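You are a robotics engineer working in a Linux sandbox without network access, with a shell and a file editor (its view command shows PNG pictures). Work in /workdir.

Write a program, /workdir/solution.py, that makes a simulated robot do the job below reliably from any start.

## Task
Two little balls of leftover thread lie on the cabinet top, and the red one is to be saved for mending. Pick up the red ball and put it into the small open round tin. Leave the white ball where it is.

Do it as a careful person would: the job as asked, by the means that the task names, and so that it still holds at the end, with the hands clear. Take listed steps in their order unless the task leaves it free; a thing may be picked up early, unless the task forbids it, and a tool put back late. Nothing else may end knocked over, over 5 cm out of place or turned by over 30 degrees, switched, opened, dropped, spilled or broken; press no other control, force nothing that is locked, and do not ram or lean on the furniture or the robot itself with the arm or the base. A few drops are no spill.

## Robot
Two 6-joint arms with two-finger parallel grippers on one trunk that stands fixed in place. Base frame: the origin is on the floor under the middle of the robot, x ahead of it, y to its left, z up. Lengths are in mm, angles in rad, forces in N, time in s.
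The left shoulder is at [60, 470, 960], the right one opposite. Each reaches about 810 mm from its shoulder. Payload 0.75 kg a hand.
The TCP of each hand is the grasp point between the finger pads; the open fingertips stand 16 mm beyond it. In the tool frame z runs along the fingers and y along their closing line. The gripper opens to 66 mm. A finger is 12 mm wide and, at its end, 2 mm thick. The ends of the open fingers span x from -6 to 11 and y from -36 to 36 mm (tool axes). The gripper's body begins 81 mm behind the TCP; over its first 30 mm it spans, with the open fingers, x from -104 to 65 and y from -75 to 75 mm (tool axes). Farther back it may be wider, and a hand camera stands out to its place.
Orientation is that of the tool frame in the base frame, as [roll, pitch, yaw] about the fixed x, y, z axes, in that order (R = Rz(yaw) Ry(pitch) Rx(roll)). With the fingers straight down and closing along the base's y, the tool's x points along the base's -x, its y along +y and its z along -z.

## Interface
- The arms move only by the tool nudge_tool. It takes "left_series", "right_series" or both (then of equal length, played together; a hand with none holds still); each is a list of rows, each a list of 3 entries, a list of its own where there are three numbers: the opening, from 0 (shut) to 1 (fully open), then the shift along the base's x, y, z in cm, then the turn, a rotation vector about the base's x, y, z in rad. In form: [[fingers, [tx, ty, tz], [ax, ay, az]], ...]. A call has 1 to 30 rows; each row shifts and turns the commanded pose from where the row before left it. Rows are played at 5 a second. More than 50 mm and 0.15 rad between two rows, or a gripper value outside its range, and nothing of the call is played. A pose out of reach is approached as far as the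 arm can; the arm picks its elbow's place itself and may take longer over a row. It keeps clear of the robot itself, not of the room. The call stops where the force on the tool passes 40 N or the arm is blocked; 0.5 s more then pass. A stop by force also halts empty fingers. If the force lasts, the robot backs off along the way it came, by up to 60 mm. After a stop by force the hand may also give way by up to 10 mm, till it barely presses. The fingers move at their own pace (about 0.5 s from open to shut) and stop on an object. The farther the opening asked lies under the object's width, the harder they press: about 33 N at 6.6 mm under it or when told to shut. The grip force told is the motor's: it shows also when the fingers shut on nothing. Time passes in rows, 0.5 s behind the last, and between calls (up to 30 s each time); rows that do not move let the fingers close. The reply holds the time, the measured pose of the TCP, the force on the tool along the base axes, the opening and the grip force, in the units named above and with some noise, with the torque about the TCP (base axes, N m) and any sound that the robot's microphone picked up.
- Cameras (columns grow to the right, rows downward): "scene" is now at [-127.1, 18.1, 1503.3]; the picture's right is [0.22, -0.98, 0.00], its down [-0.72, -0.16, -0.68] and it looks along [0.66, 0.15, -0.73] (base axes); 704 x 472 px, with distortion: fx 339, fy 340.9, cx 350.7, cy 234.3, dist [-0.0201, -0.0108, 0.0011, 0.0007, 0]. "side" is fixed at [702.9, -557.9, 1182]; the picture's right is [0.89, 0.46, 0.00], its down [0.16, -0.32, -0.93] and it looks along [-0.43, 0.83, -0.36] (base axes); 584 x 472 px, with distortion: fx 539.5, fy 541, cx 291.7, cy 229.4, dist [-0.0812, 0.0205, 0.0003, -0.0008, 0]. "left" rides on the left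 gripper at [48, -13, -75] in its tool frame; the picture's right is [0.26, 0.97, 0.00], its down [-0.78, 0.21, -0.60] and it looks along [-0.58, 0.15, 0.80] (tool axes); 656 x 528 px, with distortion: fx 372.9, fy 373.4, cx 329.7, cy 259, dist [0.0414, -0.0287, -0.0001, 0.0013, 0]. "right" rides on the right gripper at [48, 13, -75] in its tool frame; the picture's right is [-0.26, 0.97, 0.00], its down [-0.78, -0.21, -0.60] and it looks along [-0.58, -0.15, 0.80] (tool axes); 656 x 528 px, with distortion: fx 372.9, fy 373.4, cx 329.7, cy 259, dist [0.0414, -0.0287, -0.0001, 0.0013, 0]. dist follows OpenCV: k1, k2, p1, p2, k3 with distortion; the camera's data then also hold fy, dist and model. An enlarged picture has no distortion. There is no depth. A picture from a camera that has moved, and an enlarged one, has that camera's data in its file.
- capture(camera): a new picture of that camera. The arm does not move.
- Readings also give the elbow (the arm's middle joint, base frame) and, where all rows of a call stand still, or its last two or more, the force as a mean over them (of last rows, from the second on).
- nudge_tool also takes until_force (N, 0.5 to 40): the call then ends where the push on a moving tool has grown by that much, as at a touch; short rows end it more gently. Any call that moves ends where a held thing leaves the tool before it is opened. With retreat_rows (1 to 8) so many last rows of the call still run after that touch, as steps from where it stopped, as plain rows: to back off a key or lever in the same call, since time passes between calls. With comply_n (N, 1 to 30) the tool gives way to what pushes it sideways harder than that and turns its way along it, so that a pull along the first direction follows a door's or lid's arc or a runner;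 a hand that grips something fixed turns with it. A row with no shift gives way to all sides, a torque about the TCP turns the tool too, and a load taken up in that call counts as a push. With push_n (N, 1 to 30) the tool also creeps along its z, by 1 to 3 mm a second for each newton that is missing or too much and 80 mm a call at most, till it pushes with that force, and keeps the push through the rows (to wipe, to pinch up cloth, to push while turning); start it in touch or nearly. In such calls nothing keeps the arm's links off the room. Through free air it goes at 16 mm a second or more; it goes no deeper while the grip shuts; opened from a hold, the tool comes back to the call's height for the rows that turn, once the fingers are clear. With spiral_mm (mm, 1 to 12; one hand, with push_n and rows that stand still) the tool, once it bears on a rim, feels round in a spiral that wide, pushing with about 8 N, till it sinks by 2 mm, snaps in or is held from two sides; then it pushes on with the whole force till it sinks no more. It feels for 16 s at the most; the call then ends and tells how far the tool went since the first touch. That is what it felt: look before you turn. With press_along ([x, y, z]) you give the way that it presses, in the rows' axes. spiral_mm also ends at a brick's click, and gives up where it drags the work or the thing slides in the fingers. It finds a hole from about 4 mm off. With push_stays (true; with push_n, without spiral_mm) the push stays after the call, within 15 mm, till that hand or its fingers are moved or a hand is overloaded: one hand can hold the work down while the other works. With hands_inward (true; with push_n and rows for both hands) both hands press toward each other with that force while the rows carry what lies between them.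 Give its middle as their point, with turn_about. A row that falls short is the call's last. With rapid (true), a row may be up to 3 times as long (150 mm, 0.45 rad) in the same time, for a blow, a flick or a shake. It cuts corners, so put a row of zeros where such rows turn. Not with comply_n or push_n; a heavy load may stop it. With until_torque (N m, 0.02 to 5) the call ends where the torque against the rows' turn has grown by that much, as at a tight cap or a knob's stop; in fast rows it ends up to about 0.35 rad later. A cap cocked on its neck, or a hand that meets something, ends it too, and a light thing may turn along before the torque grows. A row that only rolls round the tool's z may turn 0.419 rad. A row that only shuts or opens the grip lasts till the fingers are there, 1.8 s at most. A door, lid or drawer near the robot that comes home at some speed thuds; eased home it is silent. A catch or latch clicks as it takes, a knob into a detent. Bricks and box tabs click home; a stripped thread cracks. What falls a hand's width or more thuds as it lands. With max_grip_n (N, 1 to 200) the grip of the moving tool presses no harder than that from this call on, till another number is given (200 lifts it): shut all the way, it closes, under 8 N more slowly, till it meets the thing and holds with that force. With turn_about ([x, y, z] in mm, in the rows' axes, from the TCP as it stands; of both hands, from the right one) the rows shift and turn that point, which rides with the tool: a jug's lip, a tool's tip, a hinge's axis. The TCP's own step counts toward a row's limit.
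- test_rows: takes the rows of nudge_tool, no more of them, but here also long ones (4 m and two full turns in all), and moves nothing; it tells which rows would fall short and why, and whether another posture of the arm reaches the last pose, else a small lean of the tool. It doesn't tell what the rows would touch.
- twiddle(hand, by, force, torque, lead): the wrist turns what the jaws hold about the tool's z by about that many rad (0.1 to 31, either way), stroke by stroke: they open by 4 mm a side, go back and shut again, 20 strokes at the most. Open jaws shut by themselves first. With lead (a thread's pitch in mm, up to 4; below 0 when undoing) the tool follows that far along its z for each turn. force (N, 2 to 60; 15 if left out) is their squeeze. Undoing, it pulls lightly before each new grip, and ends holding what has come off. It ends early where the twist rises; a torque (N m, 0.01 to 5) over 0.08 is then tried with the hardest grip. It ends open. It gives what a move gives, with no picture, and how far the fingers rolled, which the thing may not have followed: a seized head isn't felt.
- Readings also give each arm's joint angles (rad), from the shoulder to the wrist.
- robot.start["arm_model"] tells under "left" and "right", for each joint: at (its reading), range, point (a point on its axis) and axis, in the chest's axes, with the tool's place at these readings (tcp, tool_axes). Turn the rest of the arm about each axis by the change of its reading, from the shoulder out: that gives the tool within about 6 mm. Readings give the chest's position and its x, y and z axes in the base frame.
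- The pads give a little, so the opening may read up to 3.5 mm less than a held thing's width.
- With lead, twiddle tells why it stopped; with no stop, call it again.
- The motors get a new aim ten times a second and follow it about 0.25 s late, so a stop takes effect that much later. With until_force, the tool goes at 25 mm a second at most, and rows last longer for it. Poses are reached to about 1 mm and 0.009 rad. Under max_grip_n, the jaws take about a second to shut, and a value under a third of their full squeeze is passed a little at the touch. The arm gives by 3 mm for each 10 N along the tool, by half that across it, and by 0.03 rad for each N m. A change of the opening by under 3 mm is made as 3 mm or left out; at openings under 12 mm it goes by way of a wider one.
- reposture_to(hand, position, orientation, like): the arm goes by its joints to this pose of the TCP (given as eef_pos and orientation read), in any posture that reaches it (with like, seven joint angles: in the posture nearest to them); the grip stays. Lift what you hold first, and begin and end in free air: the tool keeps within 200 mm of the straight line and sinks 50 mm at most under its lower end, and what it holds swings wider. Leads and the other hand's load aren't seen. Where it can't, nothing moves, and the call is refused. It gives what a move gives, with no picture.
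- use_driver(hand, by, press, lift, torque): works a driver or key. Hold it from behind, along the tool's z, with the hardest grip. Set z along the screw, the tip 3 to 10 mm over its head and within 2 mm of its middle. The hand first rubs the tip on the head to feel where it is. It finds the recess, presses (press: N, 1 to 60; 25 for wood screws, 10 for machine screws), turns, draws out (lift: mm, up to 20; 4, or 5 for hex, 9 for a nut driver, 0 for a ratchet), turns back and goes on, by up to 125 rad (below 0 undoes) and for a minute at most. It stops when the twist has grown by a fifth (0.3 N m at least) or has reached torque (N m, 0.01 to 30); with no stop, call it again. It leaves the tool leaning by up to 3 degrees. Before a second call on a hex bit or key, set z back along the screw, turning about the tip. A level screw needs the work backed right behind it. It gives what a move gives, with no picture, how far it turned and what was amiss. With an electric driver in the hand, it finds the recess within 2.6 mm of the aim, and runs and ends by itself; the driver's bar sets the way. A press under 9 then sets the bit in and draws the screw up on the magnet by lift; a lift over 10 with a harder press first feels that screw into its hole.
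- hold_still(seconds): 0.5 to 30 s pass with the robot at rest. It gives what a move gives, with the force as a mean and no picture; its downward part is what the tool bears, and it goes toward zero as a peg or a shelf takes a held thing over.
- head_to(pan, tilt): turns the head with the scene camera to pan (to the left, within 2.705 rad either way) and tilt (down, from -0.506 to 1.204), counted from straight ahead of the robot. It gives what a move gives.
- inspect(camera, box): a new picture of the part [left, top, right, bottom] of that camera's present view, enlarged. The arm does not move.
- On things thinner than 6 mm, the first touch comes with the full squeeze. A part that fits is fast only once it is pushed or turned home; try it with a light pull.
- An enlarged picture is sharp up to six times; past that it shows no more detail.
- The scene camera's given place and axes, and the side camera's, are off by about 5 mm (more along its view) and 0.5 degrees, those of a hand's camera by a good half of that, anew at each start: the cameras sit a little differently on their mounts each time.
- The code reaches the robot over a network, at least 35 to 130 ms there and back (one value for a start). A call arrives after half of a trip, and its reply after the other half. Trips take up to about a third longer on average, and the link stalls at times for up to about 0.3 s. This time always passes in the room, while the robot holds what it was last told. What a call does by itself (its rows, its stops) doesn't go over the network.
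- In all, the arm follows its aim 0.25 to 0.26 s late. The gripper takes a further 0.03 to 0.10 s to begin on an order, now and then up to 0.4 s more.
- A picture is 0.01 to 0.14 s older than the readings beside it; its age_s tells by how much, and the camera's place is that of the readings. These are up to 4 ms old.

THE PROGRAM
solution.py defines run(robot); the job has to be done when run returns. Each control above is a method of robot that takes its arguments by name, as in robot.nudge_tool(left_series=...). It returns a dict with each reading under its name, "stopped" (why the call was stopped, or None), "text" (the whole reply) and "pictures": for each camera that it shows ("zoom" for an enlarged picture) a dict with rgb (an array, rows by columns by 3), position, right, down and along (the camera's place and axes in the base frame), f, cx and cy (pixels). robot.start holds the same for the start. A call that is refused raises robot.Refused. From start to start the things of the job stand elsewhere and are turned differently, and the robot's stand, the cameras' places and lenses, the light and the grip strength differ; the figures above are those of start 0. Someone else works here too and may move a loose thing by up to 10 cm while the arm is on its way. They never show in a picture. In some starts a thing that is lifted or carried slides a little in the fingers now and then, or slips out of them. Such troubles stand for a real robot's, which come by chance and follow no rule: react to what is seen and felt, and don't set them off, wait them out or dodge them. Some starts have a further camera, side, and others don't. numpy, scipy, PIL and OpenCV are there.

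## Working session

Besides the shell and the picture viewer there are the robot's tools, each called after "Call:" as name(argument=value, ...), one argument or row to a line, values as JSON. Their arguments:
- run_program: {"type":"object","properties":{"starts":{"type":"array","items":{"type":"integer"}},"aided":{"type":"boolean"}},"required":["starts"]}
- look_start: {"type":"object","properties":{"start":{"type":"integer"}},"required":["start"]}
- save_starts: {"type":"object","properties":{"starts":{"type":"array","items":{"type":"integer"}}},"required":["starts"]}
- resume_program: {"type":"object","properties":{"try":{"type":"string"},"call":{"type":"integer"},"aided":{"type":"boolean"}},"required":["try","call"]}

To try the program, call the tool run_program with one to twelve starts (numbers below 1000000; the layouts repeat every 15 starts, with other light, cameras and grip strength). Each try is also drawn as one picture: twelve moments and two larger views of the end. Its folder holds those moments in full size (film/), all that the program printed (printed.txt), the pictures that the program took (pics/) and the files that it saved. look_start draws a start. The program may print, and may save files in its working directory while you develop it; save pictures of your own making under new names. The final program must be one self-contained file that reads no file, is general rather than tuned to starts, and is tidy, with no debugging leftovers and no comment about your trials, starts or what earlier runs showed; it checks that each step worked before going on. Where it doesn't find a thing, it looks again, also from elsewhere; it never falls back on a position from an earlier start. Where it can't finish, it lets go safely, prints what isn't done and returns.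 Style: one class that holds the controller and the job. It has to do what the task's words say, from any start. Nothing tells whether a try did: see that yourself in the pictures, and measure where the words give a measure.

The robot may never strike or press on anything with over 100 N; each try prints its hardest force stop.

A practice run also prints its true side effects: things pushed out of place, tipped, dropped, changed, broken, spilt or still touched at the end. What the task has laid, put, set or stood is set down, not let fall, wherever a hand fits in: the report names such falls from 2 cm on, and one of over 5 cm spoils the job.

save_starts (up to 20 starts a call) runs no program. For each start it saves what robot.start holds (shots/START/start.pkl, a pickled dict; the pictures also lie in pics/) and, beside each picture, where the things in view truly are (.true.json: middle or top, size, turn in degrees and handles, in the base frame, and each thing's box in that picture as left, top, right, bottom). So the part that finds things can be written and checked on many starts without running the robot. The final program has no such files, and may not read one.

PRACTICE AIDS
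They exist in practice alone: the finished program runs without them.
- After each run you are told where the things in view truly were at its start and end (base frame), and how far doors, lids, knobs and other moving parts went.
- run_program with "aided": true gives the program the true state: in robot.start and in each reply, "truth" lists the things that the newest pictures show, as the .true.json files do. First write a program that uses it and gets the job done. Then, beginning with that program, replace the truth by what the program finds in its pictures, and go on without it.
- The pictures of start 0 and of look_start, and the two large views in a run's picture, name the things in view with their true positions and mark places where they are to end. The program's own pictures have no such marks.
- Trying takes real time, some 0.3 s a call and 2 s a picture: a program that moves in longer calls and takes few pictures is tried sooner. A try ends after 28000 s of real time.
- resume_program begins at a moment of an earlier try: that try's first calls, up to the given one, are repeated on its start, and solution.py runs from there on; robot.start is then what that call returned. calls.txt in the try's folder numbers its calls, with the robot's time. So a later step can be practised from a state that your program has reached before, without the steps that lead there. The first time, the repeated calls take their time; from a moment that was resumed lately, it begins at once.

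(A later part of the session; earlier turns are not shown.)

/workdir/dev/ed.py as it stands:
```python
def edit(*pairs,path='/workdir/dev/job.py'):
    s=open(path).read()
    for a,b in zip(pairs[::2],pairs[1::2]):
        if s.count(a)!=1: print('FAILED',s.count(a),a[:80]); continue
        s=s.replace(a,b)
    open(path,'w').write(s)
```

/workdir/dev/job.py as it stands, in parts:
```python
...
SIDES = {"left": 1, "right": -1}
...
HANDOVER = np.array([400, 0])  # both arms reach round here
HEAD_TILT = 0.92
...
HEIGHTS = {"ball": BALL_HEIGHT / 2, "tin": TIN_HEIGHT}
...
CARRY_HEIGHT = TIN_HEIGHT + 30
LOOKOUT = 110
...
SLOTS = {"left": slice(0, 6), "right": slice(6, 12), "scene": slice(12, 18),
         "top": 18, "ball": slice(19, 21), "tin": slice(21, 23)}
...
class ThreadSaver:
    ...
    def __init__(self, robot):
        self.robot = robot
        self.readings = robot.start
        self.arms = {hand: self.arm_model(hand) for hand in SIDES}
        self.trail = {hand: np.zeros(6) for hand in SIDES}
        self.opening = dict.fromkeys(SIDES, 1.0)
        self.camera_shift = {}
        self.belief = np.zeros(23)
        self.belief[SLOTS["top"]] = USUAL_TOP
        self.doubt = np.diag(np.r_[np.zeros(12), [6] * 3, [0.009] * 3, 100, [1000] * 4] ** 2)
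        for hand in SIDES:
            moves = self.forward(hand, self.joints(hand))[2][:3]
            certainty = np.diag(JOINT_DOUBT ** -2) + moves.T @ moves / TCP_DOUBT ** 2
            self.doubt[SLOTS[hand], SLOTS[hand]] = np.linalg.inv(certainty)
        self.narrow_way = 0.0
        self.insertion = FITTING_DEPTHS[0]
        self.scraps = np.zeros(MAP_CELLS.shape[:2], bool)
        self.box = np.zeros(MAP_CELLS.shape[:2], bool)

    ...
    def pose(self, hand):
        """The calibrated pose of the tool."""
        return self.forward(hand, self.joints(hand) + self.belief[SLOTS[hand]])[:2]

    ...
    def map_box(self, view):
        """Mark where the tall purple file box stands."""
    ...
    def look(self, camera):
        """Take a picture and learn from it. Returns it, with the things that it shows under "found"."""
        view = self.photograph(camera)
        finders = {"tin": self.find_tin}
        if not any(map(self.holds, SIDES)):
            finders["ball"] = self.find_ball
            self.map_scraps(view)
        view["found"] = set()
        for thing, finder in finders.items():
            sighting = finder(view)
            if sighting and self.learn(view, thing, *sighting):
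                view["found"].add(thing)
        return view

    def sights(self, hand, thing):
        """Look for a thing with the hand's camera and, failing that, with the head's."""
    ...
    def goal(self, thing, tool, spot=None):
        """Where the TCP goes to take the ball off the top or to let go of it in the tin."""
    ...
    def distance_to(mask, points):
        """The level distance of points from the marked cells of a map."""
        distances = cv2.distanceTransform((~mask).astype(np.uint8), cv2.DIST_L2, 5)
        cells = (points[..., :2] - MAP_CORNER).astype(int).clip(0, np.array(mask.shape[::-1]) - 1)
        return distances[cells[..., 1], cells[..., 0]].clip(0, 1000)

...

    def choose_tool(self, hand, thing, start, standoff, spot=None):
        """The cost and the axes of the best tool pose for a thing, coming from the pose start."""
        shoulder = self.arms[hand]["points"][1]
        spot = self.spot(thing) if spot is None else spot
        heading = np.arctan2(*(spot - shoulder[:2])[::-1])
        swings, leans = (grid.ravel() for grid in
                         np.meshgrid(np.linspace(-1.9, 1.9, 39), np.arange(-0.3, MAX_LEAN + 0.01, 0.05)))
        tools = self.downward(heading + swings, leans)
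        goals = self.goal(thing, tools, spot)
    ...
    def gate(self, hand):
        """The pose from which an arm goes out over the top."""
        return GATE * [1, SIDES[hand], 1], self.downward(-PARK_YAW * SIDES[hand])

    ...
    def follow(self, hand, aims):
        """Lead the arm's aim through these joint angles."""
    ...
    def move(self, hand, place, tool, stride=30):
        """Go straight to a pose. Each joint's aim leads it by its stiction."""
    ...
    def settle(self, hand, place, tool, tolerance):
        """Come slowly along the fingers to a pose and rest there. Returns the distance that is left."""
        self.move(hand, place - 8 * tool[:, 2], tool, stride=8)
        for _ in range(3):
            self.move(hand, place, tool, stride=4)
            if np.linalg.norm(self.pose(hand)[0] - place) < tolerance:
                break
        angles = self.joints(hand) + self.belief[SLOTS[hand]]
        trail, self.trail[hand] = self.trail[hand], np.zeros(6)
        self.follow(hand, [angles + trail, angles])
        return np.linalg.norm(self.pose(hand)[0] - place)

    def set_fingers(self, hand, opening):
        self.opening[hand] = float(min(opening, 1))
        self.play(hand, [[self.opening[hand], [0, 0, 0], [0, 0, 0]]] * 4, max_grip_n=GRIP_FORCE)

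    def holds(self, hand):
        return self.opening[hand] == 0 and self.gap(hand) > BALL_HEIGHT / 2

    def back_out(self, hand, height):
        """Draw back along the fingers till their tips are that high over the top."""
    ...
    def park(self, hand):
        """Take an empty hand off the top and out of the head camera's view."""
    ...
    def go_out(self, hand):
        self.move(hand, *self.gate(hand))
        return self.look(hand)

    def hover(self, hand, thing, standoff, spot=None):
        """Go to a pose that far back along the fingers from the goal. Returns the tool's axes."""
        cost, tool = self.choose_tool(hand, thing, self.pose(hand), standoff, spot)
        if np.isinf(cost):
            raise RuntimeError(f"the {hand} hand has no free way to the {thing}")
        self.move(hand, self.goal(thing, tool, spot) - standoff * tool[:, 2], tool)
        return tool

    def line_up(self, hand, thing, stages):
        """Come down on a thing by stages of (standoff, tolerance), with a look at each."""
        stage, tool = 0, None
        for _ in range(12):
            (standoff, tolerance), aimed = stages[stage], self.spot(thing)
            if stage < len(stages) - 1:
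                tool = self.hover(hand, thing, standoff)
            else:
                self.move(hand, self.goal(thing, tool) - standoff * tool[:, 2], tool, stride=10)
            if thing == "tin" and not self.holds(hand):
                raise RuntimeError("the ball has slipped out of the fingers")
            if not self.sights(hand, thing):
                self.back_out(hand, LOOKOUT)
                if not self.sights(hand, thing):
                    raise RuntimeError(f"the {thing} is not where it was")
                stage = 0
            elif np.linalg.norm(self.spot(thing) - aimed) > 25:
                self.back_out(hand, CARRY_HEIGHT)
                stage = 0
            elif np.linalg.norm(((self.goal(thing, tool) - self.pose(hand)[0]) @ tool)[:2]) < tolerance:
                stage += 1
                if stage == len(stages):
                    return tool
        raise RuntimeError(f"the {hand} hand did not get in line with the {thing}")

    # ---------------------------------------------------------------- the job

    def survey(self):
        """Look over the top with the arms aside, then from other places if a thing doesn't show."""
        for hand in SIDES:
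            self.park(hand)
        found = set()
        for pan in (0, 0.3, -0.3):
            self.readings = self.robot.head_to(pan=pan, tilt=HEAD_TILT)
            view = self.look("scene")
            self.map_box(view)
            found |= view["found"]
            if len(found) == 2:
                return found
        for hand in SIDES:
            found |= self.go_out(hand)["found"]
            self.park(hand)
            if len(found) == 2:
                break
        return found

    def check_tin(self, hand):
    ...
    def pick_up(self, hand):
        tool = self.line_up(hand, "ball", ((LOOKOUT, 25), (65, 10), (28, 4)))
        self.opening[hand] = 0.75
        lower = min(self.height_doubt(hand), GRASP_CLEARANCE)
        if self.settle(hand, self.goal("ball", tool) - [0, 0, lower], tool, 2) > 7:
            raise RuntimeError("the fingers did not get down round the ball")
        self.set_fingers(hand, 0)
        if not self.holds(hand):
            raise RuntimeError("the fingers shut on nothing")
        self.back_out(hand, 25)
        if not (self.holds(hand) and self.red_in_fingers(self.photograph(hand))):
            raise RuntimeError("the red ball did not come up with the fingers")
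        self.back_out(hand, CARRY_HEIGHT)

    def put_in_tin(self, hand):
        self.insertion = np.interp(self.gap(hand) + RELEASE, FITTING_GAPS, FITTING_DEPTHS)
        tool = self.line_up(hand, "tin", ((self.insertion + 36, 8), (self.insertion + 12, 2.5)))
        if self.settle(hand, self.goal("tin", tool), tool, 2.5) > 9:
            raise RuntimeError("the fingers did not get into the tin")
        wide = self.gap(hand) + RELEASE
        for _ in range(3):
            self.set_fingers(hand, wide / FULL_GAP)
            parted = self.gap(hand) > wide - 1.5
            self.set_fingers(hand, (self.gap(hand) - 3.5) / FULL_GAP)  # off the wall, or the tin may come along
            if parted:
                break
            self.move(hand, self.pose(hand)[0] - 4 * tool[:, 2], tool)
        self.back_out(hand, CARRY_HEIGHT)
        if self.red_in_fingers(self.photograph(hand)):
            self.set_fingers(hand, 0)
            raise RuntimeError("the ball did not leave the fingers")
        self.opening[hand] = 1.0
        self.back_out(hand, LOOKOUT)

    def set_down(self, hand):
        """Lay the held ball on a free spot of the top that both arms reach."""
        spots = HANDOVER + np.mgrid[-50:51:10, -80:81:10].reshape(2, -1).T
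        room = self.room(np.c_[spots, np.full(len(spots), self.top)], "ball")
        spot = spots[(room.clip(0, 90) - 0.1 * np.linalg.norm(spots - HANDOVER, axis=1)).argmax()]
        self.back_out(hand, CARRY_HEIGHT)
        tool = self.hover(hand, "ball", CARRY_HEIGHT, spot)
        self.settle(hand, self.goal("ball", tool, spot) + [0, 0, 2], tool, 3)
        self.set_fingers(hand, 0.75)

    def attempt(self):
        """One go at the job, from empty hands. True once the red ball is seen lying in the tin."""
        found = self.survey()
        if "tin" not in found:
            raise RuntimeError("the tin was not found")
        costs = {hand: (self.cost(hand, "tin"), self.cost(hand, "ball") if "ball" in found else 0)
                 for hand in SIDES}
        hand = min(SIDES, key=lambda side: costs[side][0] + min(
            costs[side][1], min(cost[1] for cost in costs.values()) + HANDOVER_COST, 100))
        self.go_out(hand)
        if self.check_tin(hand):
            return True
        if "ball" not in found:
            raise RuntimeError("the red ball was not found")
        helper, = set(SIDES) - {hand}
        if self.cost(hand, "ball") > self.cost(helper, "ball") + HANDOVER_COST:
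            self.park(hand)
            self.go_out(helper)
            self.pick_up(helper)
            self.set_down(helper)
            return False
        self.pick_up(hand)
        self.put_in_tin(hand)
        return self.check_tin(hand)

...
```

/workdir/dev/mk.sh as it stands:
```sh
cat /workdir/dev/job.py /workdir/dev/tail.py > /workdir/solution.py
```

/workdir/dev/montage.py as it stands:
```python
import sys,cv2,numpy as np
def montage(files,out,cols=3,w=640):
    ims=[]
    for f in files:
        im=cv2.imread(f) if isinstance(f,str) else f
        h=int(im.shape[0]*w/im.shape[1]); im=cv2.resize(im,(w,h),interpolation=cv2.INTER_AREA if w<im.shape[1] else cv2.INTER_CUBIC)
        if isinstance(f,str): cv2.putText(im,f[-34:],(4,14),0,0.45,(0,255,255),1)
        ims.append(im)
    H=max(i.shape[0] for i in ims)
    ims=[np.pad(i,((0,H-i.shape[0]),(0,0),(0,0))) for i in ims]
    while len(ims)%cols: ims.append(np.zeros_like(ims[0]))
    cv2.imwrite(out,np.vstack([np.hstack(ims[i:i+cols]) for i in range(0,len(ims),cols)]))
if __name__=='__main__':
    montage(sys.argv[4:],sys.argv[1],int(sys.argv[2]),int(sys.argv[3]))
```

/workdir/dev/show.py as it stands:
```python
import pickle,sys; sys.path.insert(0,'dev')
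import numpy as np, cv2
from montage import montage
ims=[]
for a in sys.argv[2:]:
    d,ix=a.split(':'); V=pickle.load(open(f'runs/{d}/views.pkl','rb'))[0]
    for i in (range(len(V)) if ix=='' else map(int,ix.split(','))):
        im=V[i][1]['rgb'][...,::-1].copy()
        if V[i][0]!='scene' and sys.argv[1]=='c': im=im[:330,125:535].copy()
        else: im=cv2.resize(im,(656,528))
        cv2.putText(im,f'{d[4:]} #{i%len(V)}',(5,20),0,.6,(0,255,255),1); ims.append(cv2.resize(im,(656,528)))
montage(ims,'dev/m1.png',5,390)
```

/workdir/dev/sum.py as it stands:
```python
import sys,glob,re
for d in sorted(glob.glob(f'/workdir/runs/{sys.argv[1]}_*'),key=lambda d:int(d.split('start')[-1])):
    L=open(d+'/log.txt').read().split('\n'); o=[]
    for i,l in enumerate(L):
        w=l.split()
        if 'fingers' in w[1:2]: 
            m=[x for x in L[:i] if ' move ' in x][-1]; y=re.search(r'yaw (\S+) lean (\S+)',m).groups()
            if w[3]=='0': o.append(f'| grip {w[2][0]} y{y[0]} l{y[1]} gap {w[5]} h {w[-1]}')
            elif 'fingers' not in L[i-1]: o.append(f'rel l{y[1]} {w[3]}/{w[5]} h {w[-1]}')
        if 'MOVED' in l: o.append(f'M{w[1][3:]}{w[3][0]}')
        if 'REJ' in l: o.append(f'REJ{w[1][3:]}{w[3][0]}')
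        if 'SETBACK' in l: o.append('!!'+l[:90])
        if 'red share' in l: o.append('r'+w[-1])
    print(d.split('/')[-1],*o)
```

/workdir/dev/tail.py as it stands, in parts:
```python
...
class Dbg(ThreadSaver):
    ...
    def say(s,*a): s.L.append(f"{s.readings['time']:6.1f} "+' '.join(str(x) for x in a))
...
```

```bash
cd /workdir/dev && cp job.py job_v010.py && python3 - <<'E'
import sys; sys.path.insert(0,'/workdir/dev')
from ed import edit
e=lambda a,b: edit(a,b,path='job.py')
e('''        trail, self.trail[hand] = self.trail[hand], np.zeros(6)
        self.follow(hand, [angles + trail, angles])
''','''        self.trail[hand] /= 2  # so that no joint is on the point of moving on
        self.follow(hand, [angles + 2 * self.trail[hand], angles + self.trail[hand]])
''')
e('''(self.insertion + 12, 2.5))''','''(self.insertion + 12, 5))''')
e('''(65, 10), (28, 4))''','''(65, 10), (28, 5))''')
e('''        self.narrow_way = 0.0
''','''        self.found = set()
        self.narrow_way = 0.0
''')
e('''                view["found"].add(thing)
        return view
''','''                view["found"].add(thing)
        self.found |= view["found"]
        return view
''')
e('''        found = set()
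        for pan in (0, 0.3, -0.3):
            self.readings = self.robot.head_to(pan=pan, tilt=HEAD_TILT)
            view = self.look("scene")
            self.map_box(view)
            found |= view["found"]
            if len(found) == 2:
                return found
        for hand in SIDES:
            found |= self.go_out(hand)["found"]
            self.park(hand)
            if len(found) == 2:
                break
        return found
''','''        self.found = set()
        for pan in (0, 0.3, -0.3):
            self.readings = self.robot.head_to(pan=pan, tilt=HEAD_TILT)
            self.map_box(self.look("scene"))
            if self.found == set(HEIGHTS):
                return
        for hand in SIDES:
            self.go_out(hand)
            self.park(hand)
            if self.found == set(HEIGHTS):
                return
''')
e('''        self.move(hand, *self.gate(hand))
        return self.look(hand)
''','''        self.move(hand, *self.gate(hand))
        self.look(hand)
''')
e('''        found = self.survey()
        if "tin" not in found:
            raise RuntimeError("the tin was not found")
        costs = {hand: (self.cost(hand, "tin"), self.cost(hand, "ball") if "ball" in found else 0)
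''','''        self.survey()
        if "tin" not in self.found:
            raise RuntimeError("the tin was not found")
        costs = {hand: (self.cost(hand, "tin"), self.cost(hand, "ball") if "ball" in self.found else 0)
''')
e('''        if "ball" not in found:
''','''        if "ball" not in self.found:
''')
e('''        spots = HANDOVER + np.mgrid[-50:51:10, -80:81:10].reshape(2, -1).T
        room = self.room(np.c_[spots, np.full(len(spots), self.top)], "ball")
        spot = spots[(room.clip(0, 90) - 0.1 * np.linalg.norm(spots - HANDOVER, axis=1)).argmax()]
        self.back_out(hand, CARRY_HEIGHT)
        tool = self.hover(hand, "ball", CARRY_HEIGHT, spot)
        self.settle(hand, self.goal("ball", tool, spot) + [0, 0, 2], tool, 3)
        self.set_fingers(hand, 0.75)
''','''        self.back_out(hand, CARRY_HEIGHT)
        self.hover(hand, "ball", CARRY_HEIGHT, self.free_spot())
        self.sights(hand, "tin")
        spot = self.free_spot()
        tool = self.hover(hand, "ball", CARRY_HEIGHT, spot)
        if self.holds(hand):
            self.settle(hand, self.goal("ball", tool, spot) + [0, 0, 2], tool, 3)
            self.set_fingers(hand, 0.75)
''')
e('''    def choose_tool(self,''','''    def free_spot(self):
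        """A clear spot of the top that both arms reach."""
        spots = HANDOVER + np.mgrid[-50:51:10, -80:81:10].reshape(2, -1).T
        room = self.room(np.c_[spots, np.full(len(spots), self.top)], "ball")
        return spots[(room.clip(0, 90) - 0.1 * np.linalg.norm(spots - HANDOVER, axis=1)).argmax()]

    def choose_tool(self,''')
e('''"""Lay the held ball on a free spot of the top that both arms reach."""''','''"""Lay the held ball on the top, where either arm can take it up again."""''')
E
cat > inject.py <<'E'

# ---- fault injection for practice only
class Inj(Dbg):
    PLAN={}
    def __init__(s,robot):
        super().__init__(robot); s.rng=np.random.default_rng(int(abs(robot.start['left_eef_pos'][0]*10)))
        s.mode=None; s.blind=None; s.nblind=0; s.slip=False
    def survey(s):
        super().survey()
        if s.mode is None:
            k=min(s.PLAN,key=lambda k:np.linalg.norm(s.spot('tin')-k[:2])+np.linalg.norm(s.spot('ball')-k[2:])); s.mode=s.PLAN[k]; s.say('SETBACK(inject)',s.mode); print('mode',s.mode)
    def corrupt(s,th,d,n):
        for _ in range(200):
            a=s.rng.uniform(0,6.28); q=s.spot(th)+d*np.array([np.cos(a),np.sin(a)])
            other='tin' if th=='ball' else 'ball'
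            if q[0]>270 and np.linalg.norm(q-s.spot(other))>70 and s.distance_to(s.box,q)>70 and s.distance_to(s.scraps,q)>45 and min(np.hypot(q[0]-60,q[1]-470*k) for k in (1,-1))<650 and s.choose_tool(s.hand,th,s.gate(s.hand),LOOKOUT,q)[0]<3: break
        s.say('inject',th,q-s.spot(th)); s.belief[SLOTS[th]]=q; s.blind=th; s.nblind=n; s.mode=('none',)
    def sights(s,h,th):
        if s.blind==th and s.nblind>0: s.nblind-=1; return True
        return super().sights(h,th)
    def pick_up(s,h):
        s.hand=h
        if s.mode[0]=='ball': s.corrupt(*s.mode)
        try: super().pick_up(h)
        finally: s.nblind=0
    def put_in_tin(s,h):
        s.hand=h
        if s.mode[0]=='tin': s.corrupt(*s.mode)
        if s.mode[0]=='slip':
            p,t=s.pose(h); q=s.spot('tin'); u=(p[:2]-q)/np.linalg.norm(p[:2]-q); a=s.mode[2]; u=np.array([[np.cos(a),-np.sin(a)],[np.sin(a),np.cos(a)]])@u
            q=q+u*s.mode[1]; t=s.hover(h,'ball',CARRY_HEIGHT,q); s.mode=('none',)
            z=[[0,0,0],[0,0,0]]
            s.readings=s.robot.nudge_tool(**{h+'_series':[[.5]+z]*3+[[0]+z]*6})
        try: super().put_in_tin(h)
        finally: s.nblind=0
    def cost(s,h,th):
        if s.mode and s.mode[0]=='only' and th=='tin' and h!=s.mode[1]: return np.inf
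        return super().cost(h,th)
L={0:(565,150,562,-55),1:(427,229,426,54),2:(505,-151,427,-112),3:(247,57,300,-155),4:(416,-60,329,-99),5:(432,-71,426,-166),6:(349,-24,248,-11),7:(405,235,539,108),8:(363,103,297,-128),10:(387,-86,279,-126),11:(528,-13,622,-150),12:(472,166,425,11),13:(616,100,512,3),14:(479,-149,314,-111)}
exec(open('/workdir/dev/plan.txt').read()) if False else None
#PLAN
Inj.PLAN={L[k]:v for k,v in PLAN.items()}
Dbg=Inj
E
cat > mki.sh <<'E'
cd /workdir; cat dev/job.py dev/tail.py > solution.py; python3 - "$1" <<'P'
import sys
s=open('/workdir/dev/inject.py').read().replace("exec(open('/workdir/dev/plan.txt').read()) if False else None\n","").replace('#PLAN','PLAN='+sys.argv[1])
open('/workdir/solution.py','a').write(s)
P
python3 -m py_compile solution.py
E
sh mki.sh "{1:('ball',95,0),2:('ball',80,2),3:('tin',95,0),4:('tin',60,1),5:('slip',48,0),6:('ball',40,9),7:('tin',100,0),8:('tin',100,9),10:('slip',46,2.5),11:('only','left'),12:('slip',47,3.1),14:('ball',100,2)}"; python3 -c "print([ (n, n%15) for n in range(211,225)])"
```

```text
[(211, 1), (212, 2), (213, 3), (214, 4), (215, 5), (216, 6), (217, 7), (218, 8), (219, 9), (220, 10), (221, 11), (222, 12), (223, 13), (224, 14)]
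```

Call:
run_program(
  starts=[211,212,213,214,215,216,217,218,220,221,222,224],
)

```text
start 211: the program ran to its end; ended at 58 s after 44 calls; force stops 0; side effects: none; picture: runs/012_start211/film.png
truly, at the start (base frame, mm): thread tangle middle [426.0, 54.0, 779.0], turned -162.0 degrees; snap tin top [427.0, 229.0, 776.0], turned -49.0 degrees; snap tin middle [427.0, 229.0, 792.0], turned -49.0 degrees; pattern binder middle [550.0, 460.0, 903.0], turned -90.0 degrees; pattern binder middle [600.0, 460.0, 913.0], turned -90.0 degrees; file box middle [570.0, 460.0, 872.0], turned -90.0 degrees; thread tangle middle [433.0, -110.0, 779.0], turned -90.0 degrees; pattern binder middle [650.0, 460.0, 948.0], turned -90.0 degrees
truly, at the end (base frame, mm): thread tangle middle [424.0, 234.0, 783.0], turned -179.0 degrees; snap tin top [427.0, 229.0, 776.0], turned -49.0 degrees; snap tin middle [427.0, 229.0, 792.0], turned -49.0 degrees; pattern binder middle [550.0, 460.0, 903.0], turned -90.0 degrees; thread tangle middle [433.0, -110.0, 779.0], turned -90.0 degrees; pattern binder middle [600.0, 460.0, 913.0], turned -90.0 degrees; file box middle [570.0, 460.0, 872.0], turned -90.0 degrees
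truly, parts that move: right credenza door turns from 0 (shut) to 105 (open) degrees: 0 at the start, 0 to 0 on the way, 0 at the end
mode ('ball', 95, 0)
Done: the red ball lies in the tin.

start 212: the program ran to its end; ended at 104 s after 71 calls; force stops 0; side effects: none; picture: runs/012_start212/film.png
truly, at the start (base frame, mm): thread tangle middle [427.0, -112.0, 779.0], turned 171.0 degrees; snap tin top [505.0, -151.0, 776.0], turned -102.0 degrees; snap tin middle [505.0, -151.0, 792.0], turned -102.0 degrees; thread tangle middle [580.0, -279.0, 779.0], turned -90.0 degrees; pattern binder middle [500.0, 410.0, 903.0], turned -90.0 degrees; pattern binder middle [550.0, 410.0, 913.0], turned -90.0 degrees
truly, at the end (base frame, mm): thread tangle middle [505.0, -154.0, 783.0], turned 106.0 degrees; snap tin top [506.0, -151.0, 776.0], turned -102.0 degrees; pattern binder middle [500.0, 410.0, 903.0], turned -90.0 degrees; pattern binder middle [550.0, 410.0, 913.0], turned -90.0 degrees; file box middle [520.0, 410.0, 872.0], turned -90.0 degrees; pattern binder middle [600.0, 410.0, 948.0], turned -90.0 degrees; snap tin middle [506.0, -151.0, 792.0], turned -102.0 degrees
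truly, parts that move: right credenza door turns from 0 (shut) to 105 (open) degrees: 0 at the start, 0 to 0 on the way, 0 at the end
mode ('ball', 80, 2)
SETBACK 47.6 the ball has slipped out of the fingers
Done: the red ball lies in the tin.

start 213: the program ran to its end; ended at 63 s after 44 calls; force stops 0; side effects: none; picture: runs/012_start213/film.png
truly, at the start (base frame, mm): thread tangle middle [300.0, -155.0, 779.0], turned 39.0 degrees; snap tin top [247.0, 57.0, 776.0], turned 142.0 degrees; snap tin middle [247.0, 57.0, 792.0], turned 142.0 degrees; thread tangle middle [366.0, -110.0, 779.0], turned -90.0 degrees; pattern binder middle [450.0, 460.0, 903.0], turned -90.0 degrees; pattern binder middle [500.0, 460.0, 913.0], turned -90.0 degrees; file box middle [470.0, 460.0, 872.0], turned -90.0 degrees; pattern binder middle [550.0, 460.0, 948.0], turned -90.0 degrees
truly, at the end (base frame, mm): thread tangle middle [245.0, 56.0, 783.0], turned 89.0 degrees; snap tin top [247.0, 57.0, 776.0], turned 142.0 degrees; pattern binder middle [450.0, 460.0, 903.0], turned -90.0 degrees; pattern binder middle [500.0, 460.0, 913.0], turned -90.0 degrees; file box middle [470.0, 460.0, 872.0], turned -90.0 degrees; pattern binder middle [550.0, 460.0, 948.0], turned -90.0 degrees; thread tangle middle [366.0, -110.0, 779.0], turned -90.0 degrees; snap tin middle [247.0, 57.0, 792.0], turned 142.0 degrees
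truly, parts that move: right credenza door turns from 0 (shut) to 105 (open) degrees: 0 at the start, 0 to 0 on the way, 0 at the end
mode ('tin', 95, 0)
Done: the red ball lies in the tin.

start 214: the program ran to its end; ended at 62 s after 44 calls; force stops 0; side effects: none; picture: runs/012_start214/film.png
truly, at the start (base frame, mm): thread tangle middle [329.0, -99.0, 779.0], turned -116.0 degrees; snap tin top [416.0, -60.0, 776.0], turned -33.0 degrees; snap tin middle [416.0, -60.0, 792.0], turned -33.0 degrees; pattern binder middle [450.0, 410.0, 903.0], turned -90.0 degrees; pattern binder middle [500.0, 410.0, 913.0], turned -90.0 degrees; thread tangle middle [530.0, -222.0, 779.0], turned -90.0 degrees; file box middle [470.0, 410.0, 872.0], turned -90.0 degrees; pattern binder middle [550.0, 410.0, 948.0], turned -90.0 degrees
truly, at the end (base frame, mm): thread tangle middle [418.0, -60.0, 783.0], turned -79.0 degrees; snap tin top [416.0, -60.0, 776.0], turned -33.0 degrees; pattern binder middle [450.0, 410.0, 903.0], turned -90.0 degrees; pattern binder middle [500.0, 410.0, 913.0], turned -90.0 degrees; file box middle [470.0, 410.0, 872.0], turned -90.0 degrees; pattern binder middle [550.0, 410.0, 948.0], turned -90.0 degrees; thread tangle middle [530.0, -222.0, 779.0], turned -90.0 degrees; snap tin middle [416.0, -60.0, 792.0], turned -33.0 degrees
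mode ('tin', 60, 1)
Done: the red ball lies in the tin.

start 215: the program ran to its end; ended at 94 s after 66 calls; force stops 0; side effects: none; picture: runs/012_start215/film.png
truly, at the start (base frame, mm): thread tangle middle [426.0, -166.0, 779.0], turned -9.0 degrees; snap tin top [432.0, -71.0, 776.0], turned 41.0 degrees; snap tin middle [432.0, -71.0, 792.0], turned 41.0 degrees; thread tangle middle [580.0, -237.0, 779.0], turned -90.0 degrees; pattern binder middle [500.0, 460.0, 903.0], turned -90.0 degrees; pattern binder middle [550.0, 460.0, 913.0], turned -90.0 degrees; file box middle [520.0, 460.0, 872.0], turned -90.0 degrees
truly, at the end (base frame, mm): thread tangle middle [433.0, -72.0, 783.0], turned -34.0 degrees; snap tin top [433.0, -71.0, 776.0], turned 42.0 degrees; pattern binder middle [500.0, 460.0, 903.0], turned -90.0 degrees; pattern binder middle [550.0, 460.0, 913.0], turned -90.0 degrees; file box middle [520.0, 460.0, 872.0], turned -90.0 degrees; pattern binder middle [600.0, 460.0, 948.0], turned -90.0 degrees; snap tin middle [433.0, -71.0, 792.0], turned 42.0 degrees
truly, parts that move: right credenza door turns from 0 (shut) to 105 (open) degrees: 0 at the start, 0 to 0 on the way, 0 at the end
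mode ('slip', 48, 0)
SETBACK 41.3 the ball has slipped out of the fingers
Done: the red ball lies in the tin.

start 216: the program ran to its end; ended at 84 s after 60 calls; force stops 0; side effects: none; picture: runs/012_start216/film.png
truly, at the start (base frame, mm): thread tangle middle [248.0, -11.0, 779.0], turned 111.0 degrees; snap tin top [349.0, -24.0, 776.0], turned 39.0 degrees; thread tangle middle [383.0, -160.0, 779.0], turned -90.0 degrees; snap tin middle [349.0, -24.0, 792.0], turned 39.0 degrees; pattern binder middle [450.0, 410.0, 903.0], turned -90.0 degrees; pattern binder middle [500.0, 410.0, 913.0], turned -90.0 degrees; file box middle [470.0, 410.0, 872.0], turned -90.0 degrees; pattern binder middle [550.0, 410.0, 948.0], turned -90.0 degrees
truly, at the end (base frame, mm): thread tangle middle [348.0, -25.0, 783.0], turned 117.0 degrees; snap tin top [349.0, -24.0, 776.0], turned 39.0 degrees; pattern binder middle [450.0, 410.0, 903.0], turned -90.0 degrees; pattern binder middle [500.0, 410.0, 913.0], turned -90.0 degrees; file box middle [470.0, 410.0, 872.0], turned -90.0 degrees; pattern binder middle [550.0, 410.0, 948.0], turned -90.0 degrees; thread tangle middle [383.0, -160.0, 779.0], turned -90.0 degrees; snap tin middle [349.0, -24.0, 792.0], turned 39.0 degrees
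mode ('ball', 40, 9)
SETBACK 29.0 the fingers did not get down round the ball
Done: the red ball lies in the tin.

start 217: the program ran to its end; ended at 62 s after 42 calls; force stops 0; side effects: none; picture: runs/012_start217/film.png
truly, at the start (base frame, mm): thread tangle middle [539.0, 108.0, 779.0], turned -13.0 degrees; snap tin top [405.0, 235.0, 776.0], turned -81.0 degrees; pattern binder middle [550.0, 460.0, 903.0], turned -90.0 degrees; pattern binder middle [600.0, 460.0, 913.0], turned -90.0 degrees; pattern binder middle [650.0, 460.0, 948.0], turned -90.0 degrees; file box middle [570.0, 460.0, 872.0], turned -90.0 degrees; snap tin middle [405.0, 235.0, 792.0], turned -81.0 degrees; thread tangle middle [630.0, 18.0, 779.0], turned -90.0 degrees
truly, at the end (base frame, mm): thread tangle middle [403.0, 243.0, 783.0], turned -20.0 degrees; snap tin top [405.0, 236.0, 776.0], turned -81.0 degrees; snap tin middle [405.0, 236.0, 792.0], turned -81.0 degrees; pattern binder middle [550.0, 460.0, 903.0], turned -90.0 degrees; pattern binder middle [600.0, 460.0, 913.0], turned -90.0 degrees; file box middle [570.0, 460.0, 872.0], turned -90.0 degrees
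truly, parts that move: right credenza door turns from 0 (shut) to 105 (open) degrees: 0 at the start, 0 to 0 on the way, 0 at the end
mode ('tin', 100, 0)
Done: the red ball lies in the tin.

start 218: the program ran to its end; ended at 109 s after 76 calls; force stops 0; side effects: none; picture: runs/012_start218/film.png
truly, at the start (base frame, mm): thread tangle middle [297.0, -128.0, 779.0], turned 108.0 degrees; snap tin top [363.0, 103.0, 776.0], turned -158.0 degrees; snap tin middle [363.0, 103.0, 792.0], turned -158.0 degrees; thread tangle middle [533.0, -160.0, 779.0], turned -90.0 degrees; pattern binder middle [500.0, 410.0, 903.0], turned -90.0 degrees
truly, at the end (base frame, mm): thread tangle middle [362.0, 105.0, 783.0], turned 44.0 degrees; snap tin top [363.0, 103.0, 776.0], turned -158.0 degrees; pattern binder middle [500.0, 410.0, 903.0], turned -90.0 degrees; pattern binder middle [550.0, 410.0, 913.0], turned -90.0 degrees; file box middle [520.0, 410.0, 872.0], turned -90.0 degrees; snap tin middle [363.0, 103.0, 792.0], turned -158.0 degrees; pattern binder middle [600.0, 410.0, 948.0], turned -90.0 degrees
truly, parts that move: right credenza door turns from 0 (shut) to 105 (open) degrees: 0 at the start, 0 to 0 on the way, 0 at the end
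mode ('tin', 100, 9)
SETBACK 54.0 the tin is not where it was
Done: the red ball lies in the tin.

start 220: the program ran to its end; ended at 100 s after 66 calls; force stops 0; side effects: none; picture: runs/012_start220/film.png
truly, at the start (base frame, mm): thread tangle middle [279.0, -126.0, 779.0], turned -125.0 degrees; snap tin top [387.0, -86.0, 776.0], turned 22.0 degrees; snap tin middle [387.0, -86.0, 792.0], turned 22.0 degrees; thread tangle middle [471.0, -160.0, 779.0], turned -90.0 degrees
truly, at the end (base frame, mm): thread tangle middle [385.0, -87.0, 783.0], turned -25.0 degrees; snap tin top [387.0, -86.0, 776.0], turned 22.0 degrees; pattern binder middle [500.0, 410.0, 903.0], turned -90.0 degrees; pattern binder middle [550.0, 410.0, 913.0], turned -90.0 degrees; file box middle [520.0, 410.0, 872.0], turned -90.0 degrees; pattern binder middle [600.0, 410.0, 948.0], turned -90.0 degrees; snap tin middle [387.0, -86.0, 792.0], turned 22.0 degrees; thread tangle middle [471.0, -160.0, 779.0], turned -90.0 degrees
truly, parts that move: right credenza door turns from 0 (shut) to 105 (open) degrees: 0 at the start, 0 to 0 on the way, 0 at the end
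mode ('slip', 46, 2.5)
SETBACK 45.1 the ball has slipped out of the fingers
Done: the red ball lies in the tin.

start 221: the program ran to its end; ended at 115 s after 77 calls; force stops 0; side effects: none; picture: runs/012_start221/film.png
truly, at the start (base frame, mm): thread tangle middle [622.0, -150.0, 779.0], turned -90.0 degrees; snap tin top [528.0, -13.0, 776.0], turned -36.0 degrees; pattern binder middle [500.0, 360.0, 903.0], turned -90.0 degrees; snap tin middle [528.0, -13.0, 792.0], turned -36.0 degrees; pattern binder middle [550.0, 360.0, 913.0], turned -90.0 degrees; file box middle [520.0, 360.0, 872.0], turned -90.0 degrees; pattern binder middle [600.0, 360.0, 948.0], turned -90.0 degrees
truly, at the end (base frame, mm): thread tangle middle [531.0, -16.0, 783.0], turned -119.0 degrees; snap tin top [523.0, -9.0, 776.0], turned -35.0 degrees; pattern binder middle [500.0, 360.0, 903.0], turned -90.0 degrees; pattern binder middle [550.0, 360.0, 913.0], turned -90.0 degrees; file box middle [520.0, 360.0, 872.0], turned -90.0 degrees; pattern binder middle [600.0, 360.0, 948.0], turned -90.0 degrees
truly, parts that move: right credenza door turns from 0 (shut) to 105 (open) degrees: 0 at the start, 0 to 0 on the way, 0 at the end
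mode ('only', 'left')
Done: the red ball lies in the tin.

start 222: the program ran to its end; ended at 70 s after 40 calls; force stops 0; side effects: none; picture: runs/012_start222/film.png
truly, at the start (base frame, mm): thread tangle middle [425.0, 11.0, 779.0], turned -118.0 degrees; snap tin top [472.0, 166.0, 776.0], turned 45.0 degrees; pattern binder middle [550.0, 410.0, 903.0], turned -90.0 degrees; snap tin middle [472.0, 166.0, 792.0], turned 45.0 degrees; pattern binder middle [600.0, 410.0, 913.0], turned -90.0 degrees; thread tangle middle [630.0, -69.0, 779.0], turned -90.0 degrees; file box middle [570.0, 410.0, 872.0], turned -90.0 degrees; pattern binder middle [650.0, 410.0, 948.0], turned -90.0 degrees
truly, at the end (base frame, mm): thread tangle middle [469.0, 177.0, 788.0], turned 167.0 degrees; snap tin top [472.0, 166.0, 776.0], turned 45.0 degrees; pattern binder middle [550.0, 410.0, 903.0], turned -90.0 degrees; pattern binder middle [600.0, 410.0, 913.0], turned -90.0 degrees; snap tin middle [472.0, 166.0, 792.0], turned 45.0 degrees; file box middle [570.0, 410.0, 872.0], turned -90.0 degrees; pattern binder middle [650.0, 410.0, 948.0], turned -90.0 degrees
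truly, parts that move: right credenza door turns from 0 (shut) to 105 (open) degrees: 0 at the start, 0 to 0 on the way, 0 at the end
mode ('slip', 47, 3.1)
SETBACK 50.1 the ball has slipped out of the fingers
Done: the red ball lies in the tin.

start 224: the program ran to its end; ended at 66 s after 46 calls; force stops 0; side effects: none; picture: runs/012_start224/film.png
truly, at the start (base frame, mm): thread tangle middle [314.0, -111.0, 779.0], turned -85.0 degrees; snap tin top [479.0, -149.0, 776.0], turned 30.0 degrees; snap tin middle [479.0, -149.0, 792.0], turned 30.0 degrees; thread tangle middle [530.0, -262.0, 779.0], turned -90.0 degrees; pattern binder middle [450.0, 410.0, 903.0], turned -90.0 degrees
truly, at the end (base frame, mm): thread tangle middle [477.0, -149.0, 783.0], turned -93.0 degrees; snap tin top [479.0, -149.0, 776.0], turned 30.0 degrees; pattern binder middle [450.0, 410.0, 903.0], turned -90.0 degrees; pattern binder middle [500.0, 410.0, 913.0], turned -90.0 degrees; file box middle [470.0, 410.0, 872.0], turned -90.0 degrees; pattern binder middle [550.0, 410.0, 948.0], turned -90.0 degrees; snap tin middle [479.0, -149.0, 792.0], turned 30.0 degrees; thread tangle middle [530.0, -262.0, 779.0], turned -90.0 degrees
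mode ('ball', 100, 2)
Done: the red ball lies in the tin.
```

```bash
cd /workdir && python3 dev/sum.py 012; sed -n 8,50p runs/012_start212/log.txt; cat runs/012_start212/calls.txt | sed -n 22,38p | cut -c1-260; python3 dev/show.py f 012_start212:4,5,6,7,8,9,10,11,12,13,14,15
```

```text
012_start211 !!  10.2 SETBACK(inject) ('ball', 95, 0) M#6b | grip l y-59 l-0 gap 20.7 h 1.9 r0.95 rel l-0 24.5/24.6 h 22.4 r0.00 M#14b
012_start212 !!   9.9 SETBACK(inject) ('ball', 80, 2) M#6b | grip r y107 l-3 gap 32.2 h 1.3 r0.25 !!  47.6 SETBACK the ball has slipped out of the fingers | grip r y107 l-3 gap 19.2 h 2.9 r1.00 rel l-0 24.9/24.8 h 25.9 r0.00 M#22b
012_start213 !!  11.0 SETBACK(inject) ('tin', 95, 0) | grip r y-28 l-0 gap 21.4 h 0.7 r1.00 M#10t rel l-3 26.2/26.0 h 22.2 r0.00 M#14b
012_start214 !!  10.2 SETBACK(inject) ('tin', 60, 1) | grip r y-3 l-0 gap 19.8 h 2.2 r0.99 M#8t rel l-0 24.5/24.4 h 24.0 r0.00 M#12b
012_start215 !!  10.1 SETBACK(inject) ('slip', 48, 0) | grip r y86 l-0 gap 21.8 h 1.3 r1.00 !!  41.3 SETBACK the ball has slipped out of the fingers M#9b | grip r y88 l3 gap 20.6 h 1.8 r1.00 rel l-0 26.6/26.7 h 23.5 r0.00 M#19b
012_start216 !!  11.0 SETBACK(inject) ('ball', 40, 9) !!  29.0 SETBACK the fingers did not get down round the ball M#5b | grip r y39 l-6 gap 20.7 h 2.8 r0.97 rel l-0 25.4/25.4 h 22.5 r0.00 M#15b
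012_start217 !!  10.6 SETBACK(inject) ('tin', 100, 0) | grip l y-71 l9 gap 19.8 h 3.4 r0.98 M#8t rel l-3 24.2/24.1 h 21.2 r0.00 M#12b
012_start218 !!  10.9 SETBACK(inject) ('tin', 100, 9) | grip r y37 l-0 gap 21.2 h 0.5 r0.99 rel l34 27.2/27.2 h 26.4 r0.00 M#9b !!  54.0 SETBACK the tin is not where it was M#11t | grip l y27 l-0 gap 20.7 h 1.5 r1.00 rel l-0 26.6/26.5 h 22.6 r0.00 M#21b
012_start220 !!  10.4 SETBACK(inject) ('slip', 46, 2.5) | grip r y7 l-0 gap 20.7 h 4.5 r0.99 !!  45.1 SETBACK the ball has slipped out of the fingers M#9b | grip r y-32 l-0 gap 20.2 h 1.8 r1.00 rel l-0 25.0/24.9 h 21.5 r0.00 M#19b
012_start221 !!  10.6 SETBACK(inject) ('only', 'left') | grip r y18 l17 gap 20.5 h 1.3 r0.98 rel l3 49.5/49.4 h 5.9 M#11b | grip l y-8 l3 gap 19.8 h -0.5 r1.00 rel l29 25.8/25.8 h 26.2 r0.00 M#21t M#21b
012_start222 !!  10.4 SETBACK(inject) ('slip', 47, 3.1) | grip l y-17 l3 gap 20.9 h 6.4 r0.98 !!  50.1 SETBACK the ball has slipped out of the fingers M#9b
012_start224 !!  10.4 SETBACK(inject) ('ball', 100, 2) M#4b | grip r y21 l-0 gap 18.9 h 1.6 r0.99 rel l-0 24.4/24.4 h 22.5 r0.00 M#12b
  13.1 move r [ 245 -100 1040] yaw 40 lean -0 d 234 err [  1.5   1.9 -10.4] rot 31 gap 66.1 F [-6.3, -16.0, -6.8]
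  13.1    see#2 right ball 1 w chi 0.3   [ 422.  -109.9] top 774.4 hd 14.7 nw 2
  16.6 move r [ 500.1 -149.4  922.4] yaw 42 lean -0 d 279 err [-2.5 -0.9 -4.6] rot 19 gap 66.1 F [-21.0, -13.9, -3.8]
  16.6    see#3 right tin 48 w chi 1.1   [ 505.4 -150.1] top 771.9 hd 1.4 
  16.6    see#3 right ball 1 p chi 0.2   [ 426.6 -109.7] top 771.8 hd 1.4 nw 2
  16.6 inject ball [-24.5  76.2]
  19.4 move r [402.4 -30.3 900.8] yaw 86 lean -0 d 152 err [ 0.9 -2.  -0.6] rot 16 gap 66.1 F [-17.8, -21.3, -3.9]
  20.8 move r [402.4 -30.3 855.8] yaw 86 lean -0 d 44 err [-0.6 -0.8 -1. ] rot 7 gap 66.1 F [2.6, 2.2, 4.6]
  22.6 move r [402.4 -30.3 818.8] yaw 86 lean -0 d 36 err [-2.4 -1.5 -0.7] rot 8 gap 66.1 F [-2.0, -3.8, 5.0]
  22.6    see#6 scene tin 47 w chi 0.7   [ 504.1 -149.7] top 772.4  
  22.6    see#6 scene ball 1 w chi 0.2 MOVED  [ 426.5 -109.4] top 772.4  nw 6
  25.1 move r [399.1 -31.2 858.3] yaw 87 lean -0 d 40 err [ 1.6  2.3 -0.8] rot 2 gap 66.1 F [0.3, 1.0, -8.9]
  26.9 move r [ 423.7 -100.4  901.3] yaw 108 lean -3 d 87 err [0.7 1.2 2.6] rot 19 gap 66.1 F [16.2, 17.6, -2.0]
  26.9    see#7 right tin 22 w chi 3.1   [ 500.1 -153.3] top 769.1 hd 1.4 
  26.9    see#7 right ball 1 w chi 0.2   [ 422.3 -114.4] top 769.5 hd 1.4 nw 4
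  28.6 move r [ 420.1 -107.6  853.5] yaw 107 lean -3 d 49 err [-2.6 -2.2 -0.8] rot 5 gap 66.1 F [3.7, 2.7, 4.5]
  28.6    see#8 right tin 17 p chi 0.0   [ 500.7 -154.1] top 769.5 hd 1.3 
  28.6    see#8 right ball 1 w chi 0.1   [ 422.5 -114.3] top 769.9 hd 1.3 nw 6
  30.7 move r [ 420.9 -109.3  816.9] yaw 107 lean -3 d 36 err [-0.3  0.4  1.5] rot 9 gap 66.1 F [1.6, 3.0, 5.2]
  30.7    see#9 right ball 1 w chi 0.1   [ 422.6 -114.3] top 770.1 hd 1.3 nw 4
  32.8 move r [ 421.3 -110.2  795.9] yaw 107 lean -3 d 23 err [-0.2 -0.9 -0. ] rot 4 gap 50.0 F [1.3, 1.4, 5.5]
  34.2 move r [ 421.4 -110.6  787.9] yaw 107 lean -3 d 8 err [-0.6 -1.  -0.5] rot 9 gap 50.0 F [-2.6, -2.2, 7.1]
  35.1 settled [-0.5 -1.  -0.4]
  41.3 fingers right 0 gap 32.2 force 4.4 tip h 1.3
  42.7 move r [ 419.3 -110.   810.9] yaw 107 lean -3 d 24 err [ 3.7  2.2 -0.2] rot 6 gap 18.9 F [3.0, 1.2, -8.4]
  42.7 red share 0.25
  44.6 move r [ 422.4 -105.6  855.9] yaw 107 lean -3 d 45 err [-0.1  1.2  0.7] rot 2 gap 0.0 F [0.2, 0.2, -8.1]
  47.6 move r [ 501.4 -153.1  862.1] yaw 47 lean -0 d 93 err [-0.4  0.3 -0.4] rot 30 gap 0.0 F [-19.5, -13.1, -0.5]
  47.6 SETBACK the ball has slipped out of the fingers
  49.1 move r [ 501.  -151.7  896. ] yaw 47 lean -1 d 34 err [ 1.9  0.6 -2.3] rot 7 gap 0.0 F [0.2, -0.4, -8.1]
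  52.1 move r [ 245.  -151.2 1040. ] yaw 40 lean -0 d 296 err [ 1.1  2.  11.2] rot 17 gap 65.8 F [9.5, 14.1, 3.2]
  54.5 move r [ 230 -330 1080] yaw 40 lean -0 d 184 err [-0.1 -1.5  4.8] rot 16 gap 65.8 F [8.2, 8.1, 4.6]
  55.6    see#12 scene tin 48 w chi 0.7   [ 500.7 -153.7] top 770.0  
  55.6    see#12 scene ball 1 w chi 0.9   [ 423.4 -115.1] top 770.4  nw 178
  58.8 move r [ 245 -100 1040] yaw 40 lean -0 d 237 err [ 1.9  1.3 -8.8] rot 22 gap 65.8 F [-6.3, -14.0, -6.9]
  58.8    see#13 right ball 1 w chi 0.6   [ 423.5 -115.4] top 770.9 hd 2.3 nw 3
  62.1 move r [ 502.  -154.4  918.9] yaw 41 lean -0 d 284 err [-3.2 -0.9 -5.4] rot 21 gap 65.8 F [-21.4, -13.6, -3.1]
  62.1    see#14 right tin 48 w chi 1.5   [ 501.6 -156.7] top 770.5 hd 0.9 
  62.1    see#14 right ball 1 p chi 1.3   [ 423.5 -117.1] top 770.4 hd 0.9 nw 3
  65.8 move r [ 420.8 -108.1  899.3] yaw 107 lean -3 d 93 err [ 0.5 -0.6 -0.2] rot 32 gap 65.8 F [18.5, 17.6, -1.4]
  65.8    see#15 right tin 23 w chi 1.7   [ 500.7 -157.4] top 769.3 hd 0.9 
  65.8    see#15 right ball 1 w chi 1.2   [ 423.  -117.8] top 768.7 hd 0.9 nw 2
  67.5 move r [ 420.9 -111.   852.7] yaw 107 lean -3 d 45 err [-1.3 -1.5  1.1] rot 6 gap 65.8 F [2.6, 2.6, 5.5]
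22 28.7 s capture
23 30.7 s nudge_tool
24 30.8 s capture
25 32.8 s nudge_tool
26 34.2 s nudge_tool
27 35.1 s nudge_tool
28 41.3 s nudge_tool
29 42.7 s nudge_tool
30 42.8 s capture
31 44.6 s nudge_tool
32 47.6 s nudge_tool
33 49.1 s nudge_tool
34 52.1 s nudge_tool
35 54.5 s nudge_tool
36 55.6 s head_to
37 55.7 s capture
38 55.8 s inspect
```

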